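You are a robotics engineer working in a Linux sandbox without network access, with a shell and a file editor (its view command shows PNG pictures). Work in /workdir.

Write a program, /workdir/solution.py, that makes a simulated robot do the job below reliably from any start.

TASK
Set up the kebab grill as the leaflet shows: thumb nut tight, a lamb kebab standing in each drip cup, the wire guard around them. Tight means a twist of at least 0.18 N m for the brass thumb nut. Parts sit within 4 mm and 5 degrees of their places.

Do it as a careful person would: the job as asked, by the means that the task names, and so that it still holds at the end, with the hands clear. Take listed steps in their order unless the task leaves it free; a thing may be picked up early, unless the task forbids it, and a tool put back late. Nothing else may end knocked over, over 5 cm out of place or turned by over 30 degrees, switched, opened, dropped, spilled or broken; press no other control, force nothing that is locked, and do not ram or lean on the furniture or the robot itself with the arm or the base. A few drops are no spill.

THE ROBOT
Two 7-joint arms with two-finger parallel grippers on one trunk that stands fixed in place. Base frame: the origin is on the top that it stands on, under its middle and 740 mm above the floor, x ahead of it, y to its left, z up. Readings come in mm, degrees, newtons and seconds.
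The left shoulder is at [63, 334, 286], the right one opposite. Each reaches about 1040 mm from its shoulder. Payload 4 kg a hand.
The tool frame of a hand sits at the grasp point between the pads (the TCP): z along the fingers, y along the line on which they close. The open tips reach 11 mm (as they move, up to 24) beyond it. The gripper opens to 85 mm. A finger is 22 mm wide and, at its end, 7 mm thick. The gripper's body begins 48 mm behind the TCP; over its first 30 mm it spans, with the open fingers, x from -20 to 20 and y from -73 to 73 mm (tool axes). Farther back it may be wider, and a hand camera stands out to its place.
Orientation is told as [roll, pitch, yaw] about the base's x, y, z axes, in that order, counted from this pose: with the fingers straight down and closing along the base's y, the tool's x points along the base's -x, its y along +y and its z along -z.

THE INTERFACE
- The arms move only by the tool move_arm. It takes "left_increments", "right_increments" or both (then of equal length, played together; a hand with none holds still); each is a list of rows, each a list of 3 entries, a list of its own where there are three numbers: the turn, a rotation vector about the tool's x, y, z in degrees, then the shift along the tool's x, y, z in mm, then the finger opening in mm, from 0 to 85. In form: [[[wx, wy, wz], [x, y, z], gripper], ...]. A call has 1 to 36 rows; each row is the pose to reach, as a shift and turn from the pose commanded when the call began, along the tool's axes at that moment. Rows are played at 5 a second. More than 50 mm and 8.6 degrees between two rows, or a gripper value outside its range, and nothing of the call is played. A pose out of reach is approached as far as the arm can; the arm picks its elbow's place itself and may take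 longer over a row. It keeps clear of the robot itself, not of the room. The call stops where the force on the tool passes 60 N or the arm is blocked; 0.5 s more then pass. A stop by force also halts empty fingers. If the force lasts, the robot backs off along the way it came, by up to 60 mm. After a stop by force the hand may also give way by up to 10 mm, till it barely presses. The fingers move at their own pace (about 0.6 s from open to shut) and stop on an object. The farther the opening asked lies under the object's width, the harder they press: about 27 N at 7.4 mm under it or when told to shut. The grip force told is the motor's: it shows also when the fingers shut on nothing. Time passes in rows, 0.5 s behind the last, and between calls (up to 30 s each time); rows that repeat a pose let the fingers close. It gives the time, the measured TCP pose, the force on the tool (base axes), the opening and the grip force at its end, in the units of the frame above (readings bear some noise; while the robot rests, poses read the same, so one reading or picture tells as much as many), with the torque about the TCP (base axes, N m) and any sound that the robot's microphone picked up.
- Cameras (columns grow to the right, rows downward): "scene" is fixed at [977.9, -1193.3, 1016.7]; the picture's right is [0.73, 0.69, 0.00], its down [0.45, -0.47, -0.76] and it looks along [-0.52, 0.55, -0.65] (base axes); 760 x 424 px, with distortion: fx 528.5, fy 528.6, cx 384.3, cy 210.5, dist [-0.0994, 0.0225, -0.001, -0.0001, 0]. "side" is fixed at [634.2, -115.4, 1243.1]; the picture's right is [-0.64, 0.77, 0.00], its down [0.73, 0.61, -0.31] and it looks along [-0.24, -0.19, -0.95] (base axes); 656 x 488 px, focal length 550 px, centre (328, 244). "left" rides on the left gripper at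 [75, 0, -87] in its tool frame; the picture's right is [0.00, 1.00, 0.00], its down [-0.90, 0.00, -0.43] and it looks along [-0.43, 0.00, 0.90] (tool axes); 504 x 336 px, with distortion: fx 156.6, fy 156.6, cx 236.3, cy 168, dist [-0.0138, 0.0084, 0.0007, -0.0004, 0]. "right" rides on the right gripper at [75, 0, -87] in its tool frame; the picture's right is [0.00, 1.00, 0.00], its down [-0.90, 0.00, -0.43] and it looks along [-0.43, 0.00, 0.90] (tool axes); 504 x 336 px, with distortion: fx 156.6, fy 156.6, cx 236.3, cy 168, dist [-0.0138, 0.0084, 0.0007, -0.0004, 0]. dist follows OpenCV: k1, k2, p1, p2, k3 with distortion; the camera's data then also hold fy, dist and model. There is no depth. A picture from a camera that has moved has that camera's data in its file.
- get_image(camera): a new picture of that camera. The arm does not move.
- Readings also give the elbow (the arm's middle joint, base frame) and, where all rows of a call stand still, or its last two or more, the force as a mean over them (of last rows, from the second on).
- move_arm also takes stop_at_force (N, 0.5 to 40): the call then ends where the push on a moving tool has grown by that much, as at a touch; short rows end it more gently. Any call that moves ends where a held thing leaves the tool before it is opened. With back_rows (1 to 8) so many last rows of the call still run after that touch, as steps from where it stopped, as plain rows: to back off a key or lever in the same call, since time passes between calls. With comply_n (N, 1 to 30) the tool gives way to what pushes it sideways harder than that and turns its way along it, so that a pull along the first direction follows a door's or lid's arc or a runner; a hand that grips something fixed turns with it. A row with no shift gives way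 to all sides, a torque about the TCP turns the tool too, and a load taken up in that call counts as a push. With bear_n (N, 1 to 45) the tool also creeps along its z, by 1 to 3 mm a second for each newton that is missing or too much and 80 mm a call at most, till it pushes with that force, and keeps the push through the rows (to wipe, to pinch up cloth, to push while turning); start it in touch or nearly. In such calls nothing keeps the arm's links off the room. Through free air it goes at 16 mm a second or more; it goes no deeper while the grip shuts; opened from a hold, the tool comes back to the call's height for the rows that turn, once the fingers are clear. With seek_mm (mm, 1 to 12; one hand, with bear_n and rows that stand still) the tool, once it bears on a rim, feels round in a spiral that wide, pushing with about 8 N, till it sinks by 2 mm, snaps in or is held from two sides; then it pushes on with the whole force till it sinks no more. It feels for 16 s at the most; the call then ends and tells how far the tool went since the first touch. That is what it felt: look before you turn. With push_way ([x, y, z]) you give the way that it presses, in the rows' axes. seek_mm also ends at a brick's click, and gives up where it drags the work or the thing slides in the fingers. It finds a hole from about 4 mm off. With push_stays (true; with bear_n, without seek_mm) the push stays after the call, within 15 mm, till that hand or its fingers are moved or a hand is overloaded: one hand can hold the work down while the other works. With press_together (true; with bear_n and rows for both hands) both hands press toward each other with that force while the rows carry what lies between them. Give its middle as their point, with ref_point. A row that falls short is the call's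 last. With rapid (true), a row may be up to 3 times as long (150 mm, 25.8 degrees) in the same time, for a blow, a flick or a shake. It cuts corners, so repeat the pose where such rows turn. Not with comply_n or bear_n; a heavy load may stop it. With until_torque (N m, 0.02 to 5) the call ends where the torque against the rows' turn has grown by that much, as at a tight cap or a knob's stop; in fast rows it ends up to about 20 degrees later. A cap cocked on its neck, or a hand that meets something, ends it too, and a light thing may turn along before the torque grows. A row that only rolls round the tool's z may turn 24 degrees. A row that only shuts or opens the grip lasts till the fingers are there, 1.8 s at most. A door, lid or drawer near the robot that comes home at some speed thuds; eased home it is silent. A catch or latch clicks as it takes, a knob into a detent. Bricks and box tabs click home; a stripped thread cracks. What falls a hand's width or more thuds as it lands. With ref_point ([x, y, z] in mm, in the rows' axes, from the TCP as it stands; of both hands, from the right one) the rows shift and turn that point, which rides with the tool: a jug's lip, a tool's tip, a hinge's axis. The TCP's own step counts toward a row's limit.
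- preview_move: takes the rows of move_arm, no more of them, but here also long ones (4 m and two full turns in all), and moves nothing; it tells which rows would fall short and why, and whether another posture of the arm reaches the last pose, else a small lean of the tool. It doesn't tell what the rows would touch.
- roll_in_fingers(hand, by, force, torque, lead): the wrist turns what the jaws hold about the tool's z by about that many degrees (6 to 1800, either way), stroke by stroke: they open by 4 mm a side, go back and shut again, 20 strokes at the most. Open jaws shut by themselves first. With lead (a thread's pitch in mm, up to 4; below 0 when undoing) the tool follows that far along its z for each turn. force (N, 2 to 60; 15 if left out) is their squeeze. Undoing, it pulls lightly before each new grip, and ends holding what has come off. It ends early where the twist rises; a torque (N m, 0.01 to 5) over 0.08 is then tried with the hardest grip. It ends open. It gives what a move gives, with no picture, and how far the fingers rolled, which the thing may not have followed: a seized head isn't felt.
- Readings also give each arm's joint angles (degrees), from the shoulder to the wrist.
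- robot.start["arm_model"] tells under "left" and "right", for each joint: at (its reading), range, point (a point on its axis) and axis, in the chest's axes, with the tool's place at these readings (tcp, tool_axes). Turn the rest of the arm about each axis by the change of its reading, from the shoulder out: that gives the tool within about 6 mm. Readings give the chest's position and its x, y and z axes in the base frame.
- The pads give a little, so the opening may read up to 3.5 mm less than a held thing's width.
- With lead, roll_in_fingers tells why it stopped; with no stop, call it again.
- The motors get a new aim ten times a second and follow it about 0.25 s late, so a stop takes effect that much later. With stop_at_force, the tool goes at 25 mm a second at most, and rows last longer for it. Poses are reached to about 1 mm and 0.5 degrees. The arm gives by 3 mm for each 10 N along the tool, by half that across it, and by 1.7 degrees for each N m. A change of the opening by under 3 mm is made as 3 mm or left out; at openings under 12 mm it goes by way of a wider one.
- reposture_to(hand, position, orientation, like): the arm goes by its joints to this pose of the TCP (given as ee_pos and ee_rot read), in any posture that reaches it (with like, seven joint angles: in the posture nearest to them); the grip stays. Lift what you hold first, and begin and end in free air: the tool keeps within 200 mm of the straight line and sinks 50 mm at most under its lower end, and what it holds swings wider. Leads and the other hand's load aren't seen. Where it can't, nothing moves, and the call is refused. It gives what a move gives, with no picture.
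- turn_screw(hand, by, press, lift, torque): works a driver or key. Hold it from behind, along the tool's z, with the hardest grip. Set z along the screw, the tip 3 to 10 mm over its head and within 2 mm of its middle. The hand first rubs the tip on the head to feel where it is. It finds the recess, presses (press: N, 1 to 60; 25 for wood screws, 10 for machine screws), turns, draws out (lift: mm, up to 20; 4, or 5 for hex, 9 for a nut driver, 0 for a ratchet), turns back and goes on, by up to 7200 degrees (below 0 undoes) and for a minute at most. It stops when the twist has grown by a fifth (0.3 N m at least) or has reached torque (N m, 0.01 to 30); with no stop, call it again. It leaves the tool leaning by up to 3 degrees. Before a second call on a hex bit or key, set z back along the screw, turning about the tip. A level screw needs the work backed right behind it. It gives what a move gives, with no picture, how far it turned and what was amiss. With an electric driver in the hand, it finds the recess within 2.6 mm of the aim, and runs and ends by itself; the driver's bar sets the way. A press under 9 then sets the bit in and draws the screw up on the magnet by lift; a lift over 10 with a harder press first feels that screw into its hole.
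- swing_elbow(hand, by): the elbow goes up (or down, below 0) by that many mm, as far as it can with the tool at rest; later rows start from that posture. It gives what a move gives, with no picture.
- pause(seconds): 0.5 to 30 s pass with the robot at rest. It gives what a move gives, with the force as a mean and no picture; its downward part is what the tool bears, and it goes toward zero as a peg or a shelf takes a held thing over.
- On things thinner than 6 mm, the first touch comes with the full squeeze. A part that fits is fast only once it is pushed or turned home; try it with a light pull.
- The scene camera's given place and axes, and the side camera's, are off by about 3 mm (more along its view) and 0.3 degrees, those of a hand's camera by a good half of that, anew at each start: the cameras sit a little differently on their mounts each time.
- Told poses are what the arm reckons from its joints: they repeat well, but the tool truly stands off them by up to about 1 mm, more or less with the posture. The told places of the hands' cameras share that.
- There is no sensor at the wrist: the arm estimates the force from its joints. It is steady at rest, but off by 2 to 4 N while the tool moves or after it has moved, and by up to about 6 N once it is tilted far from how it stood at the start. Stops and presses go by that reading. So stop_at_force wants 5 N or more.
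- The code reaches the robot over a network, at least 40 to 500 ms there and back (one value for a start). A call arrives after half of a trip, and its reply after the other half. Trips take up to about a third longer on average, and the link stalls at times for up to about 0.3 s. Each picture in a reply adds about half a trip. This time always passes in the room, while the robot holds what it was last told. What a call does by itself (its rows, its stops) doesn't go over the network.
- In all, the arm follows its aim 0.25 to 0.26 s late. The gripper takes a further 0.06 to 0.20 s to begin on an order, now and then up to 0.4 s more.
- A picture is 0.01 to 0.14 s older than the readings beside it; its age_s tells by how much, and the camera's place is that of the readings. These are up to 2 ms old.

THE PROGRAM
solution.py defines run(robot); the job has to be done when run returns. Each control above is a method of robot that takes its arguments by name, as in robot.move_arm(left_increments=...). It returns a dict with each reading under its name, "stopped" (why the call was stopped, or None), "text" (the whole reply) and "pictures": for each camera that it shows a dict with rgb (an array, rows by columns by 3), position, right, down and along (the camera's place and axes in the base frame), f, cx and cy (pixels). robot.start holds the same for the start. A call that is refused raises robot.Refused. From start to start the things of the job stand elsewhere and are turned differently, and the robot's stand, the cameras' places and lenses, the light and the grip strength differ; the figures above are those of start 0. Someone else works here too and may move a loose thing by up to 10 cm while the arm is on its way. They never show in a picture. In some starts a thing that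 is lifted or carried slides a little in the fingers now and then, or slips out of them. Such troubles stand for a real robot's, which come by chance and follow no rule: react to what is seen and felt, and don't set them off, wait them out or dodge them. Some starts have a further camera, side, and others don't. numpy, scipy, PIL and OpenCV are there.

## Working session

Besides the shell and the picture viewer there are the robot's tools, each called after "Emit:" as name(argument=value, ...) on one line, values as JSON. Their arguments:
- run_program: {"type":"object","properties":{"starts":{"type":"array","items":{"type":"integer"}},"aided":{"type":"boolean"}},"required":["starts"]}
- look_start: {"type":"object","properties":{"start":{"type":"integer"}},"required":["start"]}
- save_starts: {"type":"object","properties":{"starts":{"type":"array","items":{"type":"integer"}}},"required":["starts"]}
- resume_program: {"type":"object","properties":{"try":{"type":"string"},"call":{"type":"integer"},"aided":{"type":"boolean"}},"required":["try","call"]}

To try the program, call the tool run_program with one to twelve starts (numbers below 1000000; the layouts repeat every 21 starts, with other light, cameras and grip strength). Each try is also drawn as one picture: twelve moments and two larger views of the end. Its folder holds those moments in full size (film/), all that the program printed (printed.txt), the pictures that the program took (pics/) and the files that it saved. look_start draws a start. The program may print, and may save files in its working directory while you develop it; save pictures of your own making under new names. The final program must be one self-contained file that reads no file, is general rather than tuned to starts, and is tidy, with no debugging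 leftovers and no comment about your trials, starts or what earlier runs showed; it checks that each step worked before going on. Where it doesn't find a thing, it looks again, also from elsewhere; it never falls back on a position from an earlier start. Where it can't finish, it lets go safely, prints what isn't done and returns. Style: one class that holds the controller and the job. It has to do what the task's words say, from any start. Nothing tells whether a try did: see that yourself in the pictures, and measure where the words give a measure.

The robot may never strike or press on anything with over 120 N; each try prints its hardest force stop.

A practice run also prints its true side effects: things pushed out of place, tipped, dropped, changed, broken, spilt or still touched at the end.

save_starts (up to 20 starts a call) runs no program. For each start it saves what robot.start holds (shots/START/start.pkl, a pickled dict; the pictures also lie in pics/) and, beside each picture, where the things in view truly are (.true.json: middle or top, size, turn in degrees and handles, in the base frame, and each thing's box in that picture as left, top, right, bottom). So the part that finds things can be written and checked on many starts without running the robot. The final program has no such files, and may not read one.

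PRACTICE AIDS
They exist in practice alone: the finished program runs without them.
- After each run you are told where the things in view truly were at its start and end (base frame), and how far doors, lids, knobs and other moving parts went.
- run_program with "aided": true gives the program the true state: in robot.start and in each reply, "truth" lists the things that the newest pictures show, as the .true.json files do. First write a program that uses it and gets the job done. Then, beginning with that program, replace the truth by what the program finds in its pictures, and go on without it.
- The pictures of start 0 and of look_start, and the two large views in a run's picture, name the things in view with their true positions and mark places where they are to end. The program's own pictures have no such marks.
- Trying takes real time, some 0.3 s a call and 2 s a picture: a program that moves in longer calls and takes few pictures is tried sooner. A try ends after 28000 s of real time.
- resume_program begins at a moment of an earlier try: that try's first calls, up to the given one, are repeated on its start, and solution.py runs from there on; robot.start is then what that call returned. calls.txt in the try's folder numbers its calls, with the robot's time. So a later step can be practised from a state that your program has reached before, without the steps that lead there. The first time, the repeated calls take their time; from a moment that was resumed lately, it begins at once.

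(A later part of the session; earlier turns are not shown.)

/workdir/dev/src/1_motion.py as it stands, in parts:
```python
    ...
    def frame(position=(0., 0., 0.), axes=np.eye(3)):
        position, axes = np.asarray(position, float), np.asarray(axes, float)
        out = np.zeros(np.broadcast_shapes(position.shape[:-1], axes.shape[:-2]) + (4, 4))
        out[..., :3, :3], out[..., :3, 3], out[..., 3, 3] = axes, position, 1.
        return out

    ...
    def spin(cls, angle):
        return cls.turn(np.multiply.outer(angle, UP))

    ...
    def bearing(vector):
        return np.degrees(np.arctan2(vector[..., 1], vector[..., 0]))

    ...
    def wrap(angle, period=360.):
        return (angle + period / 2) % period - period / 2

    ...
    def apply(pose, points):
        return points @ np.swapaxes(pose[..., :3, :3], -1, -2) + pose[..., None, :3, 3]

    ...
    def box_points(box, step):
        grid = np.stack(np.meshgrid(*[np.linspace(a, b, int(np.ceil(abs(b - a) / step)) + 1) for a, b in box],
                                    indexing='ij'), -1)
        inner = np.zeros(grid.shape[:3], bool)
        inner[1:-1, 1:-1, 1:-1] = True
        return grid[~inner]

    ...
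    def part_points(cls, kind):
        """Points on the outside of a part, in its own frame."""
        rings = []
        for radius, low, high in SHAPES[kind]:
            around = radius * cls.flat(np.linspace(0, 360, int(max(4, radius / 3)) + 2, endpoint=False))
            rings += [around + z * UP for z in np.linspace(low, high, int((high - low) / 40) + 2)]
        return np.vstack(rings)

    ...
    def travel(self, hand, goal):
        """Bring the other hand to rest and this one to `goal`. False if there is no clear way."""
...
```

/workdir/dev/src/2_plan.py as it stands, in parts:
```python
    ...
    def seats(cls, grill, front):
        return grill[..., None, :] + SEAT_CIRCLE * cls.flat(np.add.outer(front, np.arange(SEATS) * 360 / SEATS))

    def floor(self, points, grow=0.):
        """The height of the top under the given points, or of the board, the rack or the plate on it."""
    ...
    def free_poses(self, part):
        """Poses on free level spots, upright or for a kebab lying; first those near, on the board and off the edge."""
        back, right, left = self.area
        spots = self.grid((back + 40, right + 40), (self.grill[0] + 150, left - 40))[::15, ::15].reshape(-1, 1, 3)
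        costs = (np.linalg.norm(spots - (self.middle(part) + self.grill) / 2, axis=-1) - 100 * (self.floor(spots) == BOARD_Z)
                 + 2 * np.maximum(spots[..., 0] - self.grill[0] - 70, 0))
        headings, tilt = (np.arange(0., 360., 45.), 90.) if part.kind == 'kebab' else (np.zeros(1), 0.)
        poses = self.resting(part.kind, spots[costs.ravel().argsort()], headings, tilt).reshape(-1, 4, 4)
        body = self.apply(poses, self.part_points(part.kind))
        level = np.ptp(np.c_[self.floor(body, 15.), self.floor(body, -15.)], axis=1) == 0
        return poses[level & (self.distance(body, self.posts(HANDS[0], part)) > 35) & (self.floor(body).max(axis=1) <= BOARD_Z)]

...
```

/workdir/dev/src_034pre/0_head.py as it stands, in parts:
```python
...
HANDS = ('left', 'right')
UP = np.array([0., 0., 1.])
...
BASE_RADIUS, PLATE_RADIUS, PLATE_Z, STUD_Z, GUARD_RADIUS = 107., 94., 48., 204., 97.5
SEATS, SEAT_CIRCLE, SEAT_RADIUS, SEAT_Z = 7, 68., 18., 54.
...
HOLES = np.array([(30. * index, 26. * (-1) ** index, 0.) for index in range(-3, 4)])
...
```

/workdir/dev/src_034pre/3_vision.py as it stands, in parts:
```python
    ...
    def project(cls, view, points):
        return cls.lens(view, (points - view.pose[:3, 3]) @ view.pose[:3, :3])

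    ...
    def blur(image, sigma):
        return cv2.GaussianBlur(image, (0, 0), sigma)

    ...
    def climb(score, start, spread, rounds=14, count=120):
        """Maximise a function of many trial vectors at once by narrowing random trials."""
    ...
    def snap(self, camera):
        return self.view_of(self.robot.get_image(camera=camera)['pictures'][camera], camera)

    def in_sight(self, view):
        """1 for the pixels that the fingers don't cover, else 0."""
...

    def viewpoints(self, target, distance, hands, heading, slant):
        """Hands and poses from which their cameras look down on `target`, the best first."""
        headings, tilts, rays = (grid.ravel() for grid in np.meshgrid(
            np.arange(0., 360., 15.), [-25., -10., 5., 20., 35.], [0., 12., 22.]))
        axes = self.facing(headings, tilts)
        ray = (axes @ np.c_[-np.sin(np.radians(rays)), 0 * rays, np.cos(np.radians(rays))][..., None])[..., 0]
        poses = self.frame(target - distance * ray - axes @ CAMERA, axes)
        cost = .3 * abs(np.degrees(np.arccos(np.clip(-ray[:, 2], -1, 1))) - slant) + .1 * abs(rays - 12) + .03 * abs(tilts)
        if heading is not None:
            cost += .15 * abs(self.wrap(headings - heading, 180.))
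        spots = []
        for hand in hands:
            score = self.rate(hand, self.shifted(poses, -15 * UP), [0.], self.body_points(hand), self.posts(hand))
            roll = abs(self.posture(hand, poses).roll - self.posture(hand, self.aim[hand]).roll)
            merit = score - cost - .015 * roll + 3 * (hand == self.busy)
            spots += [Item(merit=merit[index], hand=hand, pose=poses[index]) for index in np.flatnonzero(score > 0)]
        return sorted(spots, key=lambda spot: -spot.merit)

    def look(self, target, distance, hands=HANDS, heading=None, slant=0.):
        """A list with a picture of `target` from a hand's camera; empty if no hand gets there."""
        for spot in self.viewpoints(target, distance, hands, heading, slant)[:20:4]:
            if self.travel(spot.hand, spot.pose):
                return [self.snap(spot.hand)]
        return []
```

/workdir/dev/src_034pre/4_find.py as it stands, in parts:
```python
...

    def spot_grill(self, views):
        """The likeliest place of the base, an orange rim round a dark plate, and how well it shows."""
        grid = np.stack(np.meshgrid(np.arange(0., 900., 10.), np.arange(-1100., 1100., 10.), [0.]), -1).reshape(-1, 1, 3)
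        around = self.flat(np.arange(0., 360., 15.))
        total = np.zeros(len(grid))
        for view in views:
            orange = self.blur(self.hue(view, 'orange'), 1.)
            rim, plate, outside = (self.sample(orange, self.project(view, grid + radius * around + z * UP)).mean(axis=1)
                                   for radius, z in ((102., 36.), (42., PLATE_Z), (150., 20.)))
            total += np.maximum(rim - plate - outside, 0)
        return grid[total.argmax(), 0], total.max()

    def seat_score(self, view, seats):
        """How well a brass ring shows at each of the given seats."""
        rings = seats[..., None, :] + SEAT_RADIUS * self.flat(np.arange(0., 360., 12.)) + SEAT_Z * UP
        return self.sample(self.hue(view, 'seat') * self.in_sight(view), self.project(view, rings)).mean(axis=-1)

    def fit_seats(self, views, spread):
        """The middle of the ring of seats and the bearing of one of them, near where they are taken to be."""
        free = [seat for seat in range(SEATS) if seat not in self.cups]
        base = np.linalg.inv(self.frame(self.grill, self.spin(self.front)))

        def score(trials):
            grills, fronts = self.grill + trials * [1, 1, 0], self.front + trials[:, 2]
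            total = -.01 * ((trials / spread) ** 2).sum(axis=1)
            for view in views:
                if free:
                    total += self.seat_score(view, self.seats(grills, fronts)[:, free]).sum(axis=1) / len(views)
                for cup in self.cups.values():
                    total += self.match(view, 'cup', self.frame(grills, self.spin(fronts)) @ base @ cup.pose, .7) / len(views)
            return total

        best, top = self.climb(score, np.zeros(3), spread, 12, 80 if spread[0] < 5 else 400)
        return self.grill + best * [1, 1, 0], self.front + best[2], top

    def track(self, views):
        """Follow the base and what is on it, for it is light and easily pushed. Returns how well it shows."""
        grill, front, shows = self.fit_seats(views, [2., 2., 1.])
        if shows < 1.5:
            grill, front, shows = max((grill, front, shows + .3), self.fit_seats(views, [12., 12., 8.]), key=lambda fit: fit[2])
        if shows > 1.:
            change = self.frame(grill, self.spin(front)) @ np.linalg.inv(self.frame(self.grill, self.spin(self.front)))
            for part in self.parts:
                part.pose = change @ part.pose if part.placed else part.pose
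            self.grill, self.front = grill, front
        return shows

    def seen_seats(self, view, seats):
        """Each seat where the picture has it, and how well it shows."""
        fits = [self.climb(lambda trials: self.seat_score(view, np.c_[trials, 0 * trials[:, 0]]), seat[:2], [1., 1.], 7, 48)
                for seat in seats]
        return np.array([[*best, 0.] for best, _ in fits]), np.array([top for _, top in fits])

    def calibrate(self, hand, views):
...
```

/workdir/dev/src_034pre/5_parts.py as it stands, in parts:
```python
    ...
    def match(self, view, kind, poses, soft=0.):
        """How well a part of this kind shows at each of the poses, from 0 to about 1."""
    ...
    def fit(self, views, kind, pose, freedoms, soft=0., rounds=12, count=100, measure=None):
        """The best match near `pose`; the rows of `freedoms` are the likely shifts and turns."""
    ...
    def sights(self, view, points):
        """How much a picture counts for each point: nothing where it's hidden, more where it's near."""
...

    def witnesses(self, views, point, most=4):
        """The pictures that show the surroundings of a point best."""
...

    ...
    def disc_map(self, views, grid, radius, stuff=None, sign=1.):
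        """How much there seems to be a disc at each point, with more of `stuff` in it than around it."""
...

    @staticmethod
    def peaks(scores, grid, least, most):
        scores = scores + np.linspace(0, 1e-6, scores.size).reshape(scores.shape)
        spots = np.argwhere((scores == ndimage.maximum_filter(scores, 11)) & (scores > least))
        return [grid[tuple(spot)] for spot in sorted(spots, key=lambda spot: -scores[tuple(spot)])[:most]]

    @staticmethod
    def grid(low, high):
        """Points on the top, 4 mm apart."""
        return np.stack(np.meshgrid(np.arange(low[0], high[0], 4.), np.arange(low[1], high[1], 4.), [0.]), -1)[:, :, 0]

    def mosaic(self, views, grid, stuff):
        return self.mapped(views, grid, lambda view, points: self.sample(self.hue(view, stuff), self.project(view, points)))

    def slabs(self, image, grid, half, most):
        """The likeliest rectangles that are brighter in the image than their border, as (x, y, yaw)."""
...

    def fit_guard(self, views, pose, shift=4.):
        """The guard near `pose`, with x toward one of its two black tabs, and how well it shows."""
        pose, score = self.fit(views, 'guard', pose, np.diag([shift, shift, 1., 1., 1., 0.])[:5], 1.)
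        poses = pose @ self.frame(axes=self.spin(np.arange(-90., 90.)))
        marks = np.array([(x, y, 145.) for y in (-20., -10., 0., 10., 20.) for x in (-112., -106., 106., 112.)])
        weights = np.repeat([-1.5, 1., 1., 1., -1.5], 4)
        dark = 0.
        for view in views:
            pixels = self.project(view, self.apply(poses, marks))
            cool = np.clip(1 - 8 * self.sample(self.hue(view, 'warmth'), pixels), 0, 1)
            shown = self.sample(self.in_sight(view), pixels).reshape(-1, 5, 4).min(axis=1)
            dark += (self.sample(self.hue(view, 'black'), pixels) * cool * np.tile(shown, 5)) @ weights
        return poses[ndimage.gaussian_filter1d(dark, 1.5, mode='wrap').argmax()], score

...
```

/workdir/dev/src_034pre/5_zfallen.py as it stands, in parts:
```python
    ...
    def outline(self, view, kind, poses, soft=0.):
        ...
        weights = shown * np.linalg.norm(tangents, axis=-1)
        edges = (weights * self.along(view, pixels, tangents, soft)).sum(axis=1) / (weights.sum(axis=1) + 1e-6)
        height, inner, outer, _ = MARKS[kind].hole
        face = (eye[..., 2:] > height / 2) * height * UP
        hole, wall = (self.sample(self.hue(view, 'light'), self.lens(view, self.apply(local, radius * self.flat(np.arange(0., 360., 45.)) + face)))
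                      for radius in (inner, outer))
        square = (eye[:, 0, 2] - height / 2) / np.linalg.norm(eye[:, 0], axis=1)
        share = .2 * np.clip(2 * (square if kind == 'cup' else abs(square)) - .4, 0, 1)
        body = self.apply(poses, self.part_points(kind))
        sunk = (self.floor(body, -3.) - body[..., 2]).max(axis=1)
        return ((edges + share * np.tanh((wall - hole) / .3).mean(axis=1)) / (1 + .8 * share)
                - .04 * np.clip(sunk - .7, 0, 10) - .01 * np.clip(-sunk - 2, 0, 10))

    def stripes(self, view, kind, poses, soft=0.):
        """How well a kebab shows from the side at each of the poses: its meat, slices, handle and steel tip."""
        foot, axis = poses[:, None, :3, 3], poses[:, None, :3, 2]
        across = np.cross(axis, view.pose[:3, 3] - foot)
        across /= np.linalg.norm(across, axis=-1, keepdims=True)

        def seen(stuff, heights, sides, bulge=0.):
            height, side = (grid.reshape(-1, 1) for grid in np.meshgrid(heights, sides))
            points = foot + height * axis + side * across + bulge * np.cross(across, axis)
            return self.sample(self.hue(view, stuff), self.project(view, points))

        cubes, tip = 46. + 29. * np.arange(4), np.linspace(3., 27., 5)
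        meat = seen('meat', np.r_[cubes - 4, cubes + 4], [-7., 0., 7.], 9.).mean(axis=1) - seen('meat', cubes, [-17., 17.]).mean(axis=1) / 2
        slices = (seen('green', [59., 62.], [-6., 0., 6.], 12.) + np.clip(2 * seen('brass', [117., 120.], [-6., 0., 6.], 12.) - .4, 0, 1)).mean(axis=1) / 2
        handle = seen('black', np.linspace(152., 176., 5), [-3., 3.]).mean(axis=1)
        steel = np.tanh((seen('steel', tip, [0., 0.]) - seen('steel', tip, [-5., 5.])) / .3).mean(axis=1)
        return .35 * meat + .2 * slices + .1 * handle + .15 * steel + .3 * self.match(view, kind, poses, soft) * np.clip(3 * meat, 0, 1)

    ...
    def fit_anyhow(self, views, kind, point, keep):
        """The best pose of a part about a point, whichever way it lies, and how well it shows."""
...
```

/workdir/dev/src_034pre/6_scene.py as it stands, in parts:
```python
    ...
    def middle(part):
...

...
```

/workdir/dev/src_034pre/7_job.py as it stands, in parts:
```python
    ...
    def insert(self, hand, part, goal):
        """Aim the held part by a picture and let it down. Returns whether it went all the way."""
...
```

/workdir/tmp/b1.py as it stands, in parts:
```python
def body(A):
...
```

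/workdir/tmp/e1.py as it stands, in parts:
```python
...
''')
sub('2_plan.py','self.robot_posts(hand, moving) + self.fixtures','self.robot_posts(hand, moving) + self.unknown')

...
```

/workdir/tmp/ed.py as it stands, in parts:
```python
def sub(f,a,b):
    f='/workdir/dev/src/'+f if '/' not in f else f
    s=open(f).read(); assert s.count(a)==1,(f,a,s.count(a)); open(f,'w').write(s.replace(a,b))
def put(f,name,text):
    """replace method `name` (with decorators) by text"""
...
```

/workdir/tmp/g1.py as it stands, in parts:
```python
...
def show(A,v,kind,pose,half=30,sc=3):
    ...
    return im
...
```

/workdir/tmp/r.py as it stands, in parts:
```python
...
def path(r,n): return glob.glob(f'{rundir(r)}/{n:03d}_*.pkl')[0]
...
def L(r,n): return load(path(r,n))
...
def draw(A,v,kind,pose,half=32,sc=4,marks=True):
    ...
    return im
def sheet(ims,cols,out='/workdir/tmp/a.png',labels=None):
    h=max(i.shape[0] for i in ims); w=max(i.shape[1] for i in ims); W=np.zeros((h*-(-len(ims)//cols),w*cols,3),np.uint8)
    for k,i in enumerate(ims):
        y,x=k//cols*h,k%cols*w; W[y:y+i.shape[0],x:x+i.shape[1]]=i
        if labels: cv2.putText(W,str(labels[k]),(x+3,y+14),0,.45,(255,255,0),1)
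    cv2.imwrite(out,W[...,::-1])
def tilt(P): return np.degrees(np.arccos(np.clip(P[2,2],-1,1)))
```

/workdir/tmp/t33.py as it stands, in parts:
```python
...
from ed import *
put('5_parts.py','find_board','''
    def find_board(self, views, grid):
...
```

```bash
cd /workdir && cat > tmp/e2.py <<'EOF'
import sys,re; sys.path.insert(0,'/workdir/tmp')
from ed import *
# parts are made in one place
for f in ('5_parts.py',):
    s=open('dev/src/'+f).read()
    s,n=re.subn(r"Item\(kind=([\w']+), pose=pose, score=score, placed=False\)",r"self.part(\1, pose, score)",s); print(n)
    open('dev/src/'+f,'w').write(s)
put('5_parts.py','measure','''
    @staticmethod
    def part(kind, pose, score):
        return Item(kind=kind, pose=pose, score=score, placed=False, fallen=False, seat=None)

    @staticmethod
    def stands(kind, pose):
        return pose[2, 2] > (.99 if kind == 'kebab' else .7)

    def measure(self, kind, pose):
        """The way of matching that suits a part at this pose."""
        if kind in ('tube', 'guard') or self.stands(kind, pose):
            return self.match
        return self.stripes if kind == 'kebab' else self.outline
''')
sub('5_parts.py','''    def fit_guard(''','''    def fit_rack(self, kebabs):
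        """The rack, from the kebabs that stand in its holes."""
        feet = np.array([part.pose[:3, 3] * [1, 1, 0] for part in kebabs])
        known = None if self.rack is None else self.apply(self.rack, HOLES)

        def score(trials):
            holes = self.apply(self.frame(trials * [1, 1, 0], self.spin(trials[:, 2])), HOLES)
            misfit = np.minimum(np.linalg.norm(holes[:, None] - feet[:, None], axis=-1).min(axis=2), 25.)
            return -(misfit ** 2).sum(axis=1) - (0. if known is None else np.linalg.norm(holes - known, axis=-1).sum(axis=1) / 4)

        best, _ = max((self.climb(score, feet.mean(axis=0) + yaw * UP, [30., 30., 20.], count=320) for yaw in range(0, 360, 60)),
                      key=lambda fit: fit[1])
        return self.frame(best * [1, 1, 0], self.spin(best[2]))

    def fit_guard(''')
# vision
put('3_vision.py','viewpoints',open('dev/src/3_vision.py').read().split('    def viewpoints')[1].split('\n\n    def look')[0].join(['    def viewpoints','\n'])
    .replace('heading, slant):','heading, slant, side):')
    .replace('''        spots = []
''','''        if side is not None:
            cost += .15 * abs(self.wrap(self.bearing(-ray) - side))
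        spots = []
'''))
put('3_vision.py','look','''
    def look(self, target, distance, hands=HANDS, heading=None, slant=0., side=None):
        """A list with a picture of `target` from a hand's camera; empty if no hand gets there.
        The camera keeps near the line of `heading`, and looks down at `slant` from `side`."""
        for spot in self.viewpoints(target, distance, hands, heading, slant, side)[:20:4]:
            if self.travel(spot.hand, spot.pose):
                return [self.snap(spot.hand)]
        return []
''')
# base tracking
sub('4_find.py','''    def spot_grill(self, views):''','''    def spot_grill(self, views, middle=(450., 0.), reach=(450., 1100.)):''')
sub('4_find.py','''        grid = np.stack(np.meshgrid(np.arange(0., 900., 10.), np.arange(-1100., 1100., 10.), [0.]), -1).reshape(-1, 1, 3)
''','''        grid = self.grid(np.subtract(middle[:2], reach), np.add(middle[:2], reach), 10.).reshape(-1, 1, 3)
''')
put('5_parts.py','grid','''
    @staticmethod
    def grid(low, high, step=4.):
        """Evenly spaced points on the top."""
        return np.stack(np.meshgrid(np.arange(low[0], high[0], step), np.arange(low[1], high[1], step), [0.]), -1)[:, :, 0]
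''')
sub('2_plan.py','(self.grill[0] + 150, left - 40))[::15, ::15]','(self.grill[0] + 150, left - 40), 50.)')
put('4_find.py','fit_seats','''
    def fit_seats(self, views, spread, start=None):
        """The middle of the ring of seats, the bearing of one of them and how well they show."""
        free, start = [seat for seat in range(SEATS) if seat not in self.cups], self.grill if start is None else start
        base = np.linalg.inv(self.frame(self.grill, self.spin(self.front)))

        def score(trials):
            grills, fronts = start + trials * [1, 1, 0], self.front + trials[:, 2]
            total = -.01 * ((trials / spread) ** 2).sum(axis=1)
            for view in views:
                if free:
                    total += self.seat_score(view, self.seats(grills, fronts)[:, free]).sum(axis=1) / len(views)
                for cup in self.cups.values():
                    total += self.match(view, 'cup', self.frame(grills, self.spin(fronts)) @ base @ cup.pose, .7) / len(views)
            return total

        best, top = self.climb(score, np.zeros(3), spread, 12, 80 if spread[0] < 5 else 400)
        return start + best * [1, 1, 0], self.front + self.wrap(best[2], 360 / SEATS), top
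''')
put('4_find.py','track','''
    def track(self, views):
        """Follow the base and what is on it, for it is light and easily moved. Returns how far it went."""
        views = [view for view in self.witnesses(views, self.grill + PLATE_Z * UP, 3) if self.sights(view, self.grill) > .2] or views[:1]
        grill, front, shows = self.fit_seats(views, [2., 2., 1.])
        if shows < 1.8:
            near = self.fit_seats(views, [12., 12., 8.])
            far = self.fit_seats(views, [12., 12., 15.], self.spot_grill(views, self.grill, 140.)[0])
            grill, front, shows = far if far[2] > max(near[2] + .5, shows + .8, 1.6) else near if near[2] > shows + .3 else (grill, front, shows)
        if shows < 1.:
            return 0.
        change = self.frame(grill, self.spin(front)) @ np.linalg.inv(self.frame(self.grill, self.spin(self.front)))
        for part in self.parts:
            part.pose = change @ part.pose if part.placed else part.pose
        went = np.linalg.norm(grill - self.grill) + abs(front - self.front)
        self.grill, self.front = grill, front
        return went
''')
sub('5_zfallen.py','''        body = self.apply(poses, self.part_points(kind))
        sunk = (self.floor(body, -3.) - body[..., 2]).max(axis=1)
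''','''        sunk = self.sunk(poses, self.part_points(kind), -3.)
''')
sub('5_zfallen.py','''        return .35 * meat + .2 * slices + .1 * handle + .15 * steel + .3 * self.match(view, kind, poses, soft) * np.clip(3 * meat, 0, 1)''',
'''        return (.35 * meat + .2 * slices + .1 * handle + .15 * steel + .3 * self.match(view, kind, poses, soft) * np.clip(3 * meat, 0, 1)
                - .015 * np.clip(self.sunk(poses, self.part_points(kind), -np.inf) - .7, 0, 6))''')
open('dev/src/5_zfallen.py','a').write('''
    def unhidden(self, view):
        """The picture without the pixels that standing kebabs cover."""
        view = Item(**vars(view))
        view.sight = self.in_sight(view).copy()
        for part in self.parts:
            if part.kind == 'kebab' and self.stands('kebab', part.pose):
                pixels = self.project(view, self.apply(part.pose, self.box_points([(-17, 17), (-17, 17), (30, 150)], 200.)))
                if pixels.min() > -99:
                    cv2.fillConvexPoly(view.sight, cv2.convexHull(pixels.round().astype(np.int32)), 0.)
        return view

    def suspects(self, kind, views, grid):
        """Spots where something like a missing part lies, the likeliest first."""
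        views = [self.unhidden(view) for view in views]
        if kind == 'kebab':
            heights = np.array([20., 45., 70., 100.])
            scores = [self.blur(self.mosaic(views, grid + height * UP, 'meat') ** 2, 3.) for height in heights]
            return self.peaks(np.max(scores, axis=0), grid + heights[np.argmax(scores, axis=0), None] * UP, .03, 4)
        points = grid + (self.floor(grid) + (12. if kind == 'nut' else 17.))[..., None] * UP
        radius, stuff, sign = (14.5, 'brass', 1.) if kind == 'nut' else (23.5, 'warmth', -1.)
        scores = self.disc_map(views, points, radius, stuff, sign)
        for stuff, sign in ((stuff, sign), ('steel', 2.5 * (kind != 'nut'))):
            image = sign * self.mosaic(views, points, stuff)
            blobs = cv2.morphologyEx(self.blur(image, radius / 12), cv2.MORPH_TOPHAT, np.ones((int(radius * .7) | 1,) * 2))
            scores += .3 * np.tanh(blobs / (.15 if sign < 2 else 2.))
        for part in self.parts:
            scores[np.linalg.norm((grid - self.middle(part))[..., :2], axis=-1) < 22] = 0.
        return self.peaks(scores, points, .3, 6)
''')
EOF
python tmp/e2.py && python dev/build.py && cat > tmp/g3.py <<'EOF'
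from r import *; from cases import *
SMALL[-2]=('033_start5',126,'nut',[112.5,-424,8],180); SMALL[-1]=('033_start19',135,'nut',[249,-698,14.5],90)
def views(r,n):
    vs=[]
    for i in range(5):
        try: A,v=L(r,n+i); vs.append(v)
        except IndexError: pass
    A.rack=A.frame(A.grill+[50,194,0]); return A,vs
if __name__=='__main__':
  for r,n,k,c,t in SMALL*('s' in sys.argv)+[(r,n,'kebab',c,t) for r,n,c,t in KEB]*('k' in sys.argv):
    A,vs=views(r,n); c=np.array(c,float); t0=time.time()
    for p in A.known[:-1] if hasattr(A,'known') else []: A.parts.append(A.part('cup',A.frame(p),1))
    P=A.suspects(k,vs[:2],A.grid(c-260,c+260)); t1=time.time()
    out=f'{r[4:]} {n} {k} {t} {t1-t0:.1f}s:'
    for p in P:
        w=A.witnesses(vs[:2],p); 
        pose,s=A.fit_anyhow(w,k,p,2) if w else (None,0)
        d=np.linalg.norm(p-c)
        out+=f" {'*' if d<30 else ''}{d:.0f}/{s:.2f}"
    print(out,f'{time.time()-t1:.1f}s')
EOF
cd tmp && python g3.py s k
```

```text
4
start5 112 cup 138 0.3s: *0/0.57 207/0.49 221/0.37 240/0.00 312/0.39 277/0.37 4.7s
start13 92 cup 33 0.2s: 173/0.67 *6/0.29 294/0.16 226/0.50 194/0.54 245/0.25 5.2s
start13 99 cup 139 0.2s: *0/0.38 80/0.50 143/0.17 193/0.42 184/0.32 248/0.47 6.1s
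start13 127 ring 106 0.2s: 87/0.54 *7/0.63 257/0.32 127/0.61 212/0.26 189/0.33 4.5s
start19 107 cup 180 0.2s: *0/0.56 166/0.00 105/0.45 153/0.58 189/0.40 149/0.42 6.0s
start19 121 cap 18 0.2s: *6/0.83 245/0.15 227/0.44 170/0.39 216/0.13 230/0.47 4.4s
start5 105 cup 6 0.2s: *1/0.61 262/0.38 196/0.38 201/0.27 166/0.56 177/0.26 5.3s
start5 75 cup 0 0.2s: *0/0.70 240/0.24 106/0.20 174/0.41 248/0.42 272/0.26 6.6s
start5 82 cup 0 0.2s: *0/0.68 254/0.20 258/0.36 297/0.20 160/0.61 215/0.64 6.1s
start5 119 ring 0 0.2s: 110/0.59 *9/0.85 156/0.15 114/0.50 146/0.26 243/0.38 3.8s
start13 120 cap 0 0.2s: *10/0.88 96/0.72 185/0.31 188/0.38 126/0.50 72/0.35 5.3s
start19 114 cup 6 0.2s: *1/0.70 181/0.50 156/0.63 90/0.68 282/0.50 162/0.61 4.0s
start19 89 cup 6 0.2s: *1/0.73 246/0.27 261/0.27 257/0.33 244/0.28 140/0.30 5.4s
start19 128 ring 0 0.2s: *9/0.86 66/0.57 228/0.30 174/0.12 156/0.35 160/0.13 5.5s
start5 126 nut 180 0.2s: *4/0.79 287/0.00 64/0.34 189/0.35 68/0.24 88/0.30 3.0s
start19 135 nut 90 0.2s: 235/0.48 263/0.44 *2/0.41 276/0.48 152/0.31 191/0.27 3.7s
start5 29 kebab 76 0.0s: *16/0.42 68/0.36 1.5s
start5 45 kebab 112 0.0s: *10/0.56 48/0.55 115/0.39 141/0.37 3.0s
start13 29 kebab 76 0.0s: *17/0.41 0.9s
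start13 42 kebab 90 0.1s: *19/0.67 251/0.50 235/0.45 273/0.30 2.3s
start13 63 kebab 101 0.0s: 251/0.58 284/0.41 259/0.54 148/0.38 2.6s
start13 71 kebab 90 0.1s: *26/0.36 207/0.51 84/0.67 205/0.42 2.5s
start19 29 kebab 110 0.1s: *19/0.64 39/0.64 0.9s
start19 42 kebab 90 0.1s: 184/0.49 210/0.46 122/0.42 165/0.53 2.2s
start19 50 kebab 90 0.1s: 87/0.33 40/0.63 *12/0.64 151/0.60 2.8s
start19 63 kebab 90 0.0s: 129/0.63 92/0.48 40/0.47 106/0.50 2.6s
start19 71 kebab 108 0.0s: 167/0.27 154/0.60 239/0.64 165/0.58 3.0s
```

```bash
cd /workdir/tmp && cat > g4.py <<'EOF'
from g3 import *
ims=[];labels=[]
for r,n,k,c,t in SMALL:
    A,vs=views(r,n); c=np.array(c,float)
    for p in A.known[:-1] if hasattr(A,'known') else []: A.parts.append(A.part('cup',A.frame(p),1))
    for p in A.suspects(k,vs[:2],A.grid(c-260,c+260)):
        w=A.witnesses(vs[:2],p)
        if not w or np.linalg.norm(p-c)<30: continue
        pose,s=A.fit_anyhow(w,k,p,2)
        if s>.41:
            ims.append(draw(A,w[0],k,pose,22,3,False)); labels.append(f'{k} {s:.2f} {tilt(pose):.0f}')
sheet(ims,9,labels=labels)
EOF
python g4.py
```

```text
(no output)
```

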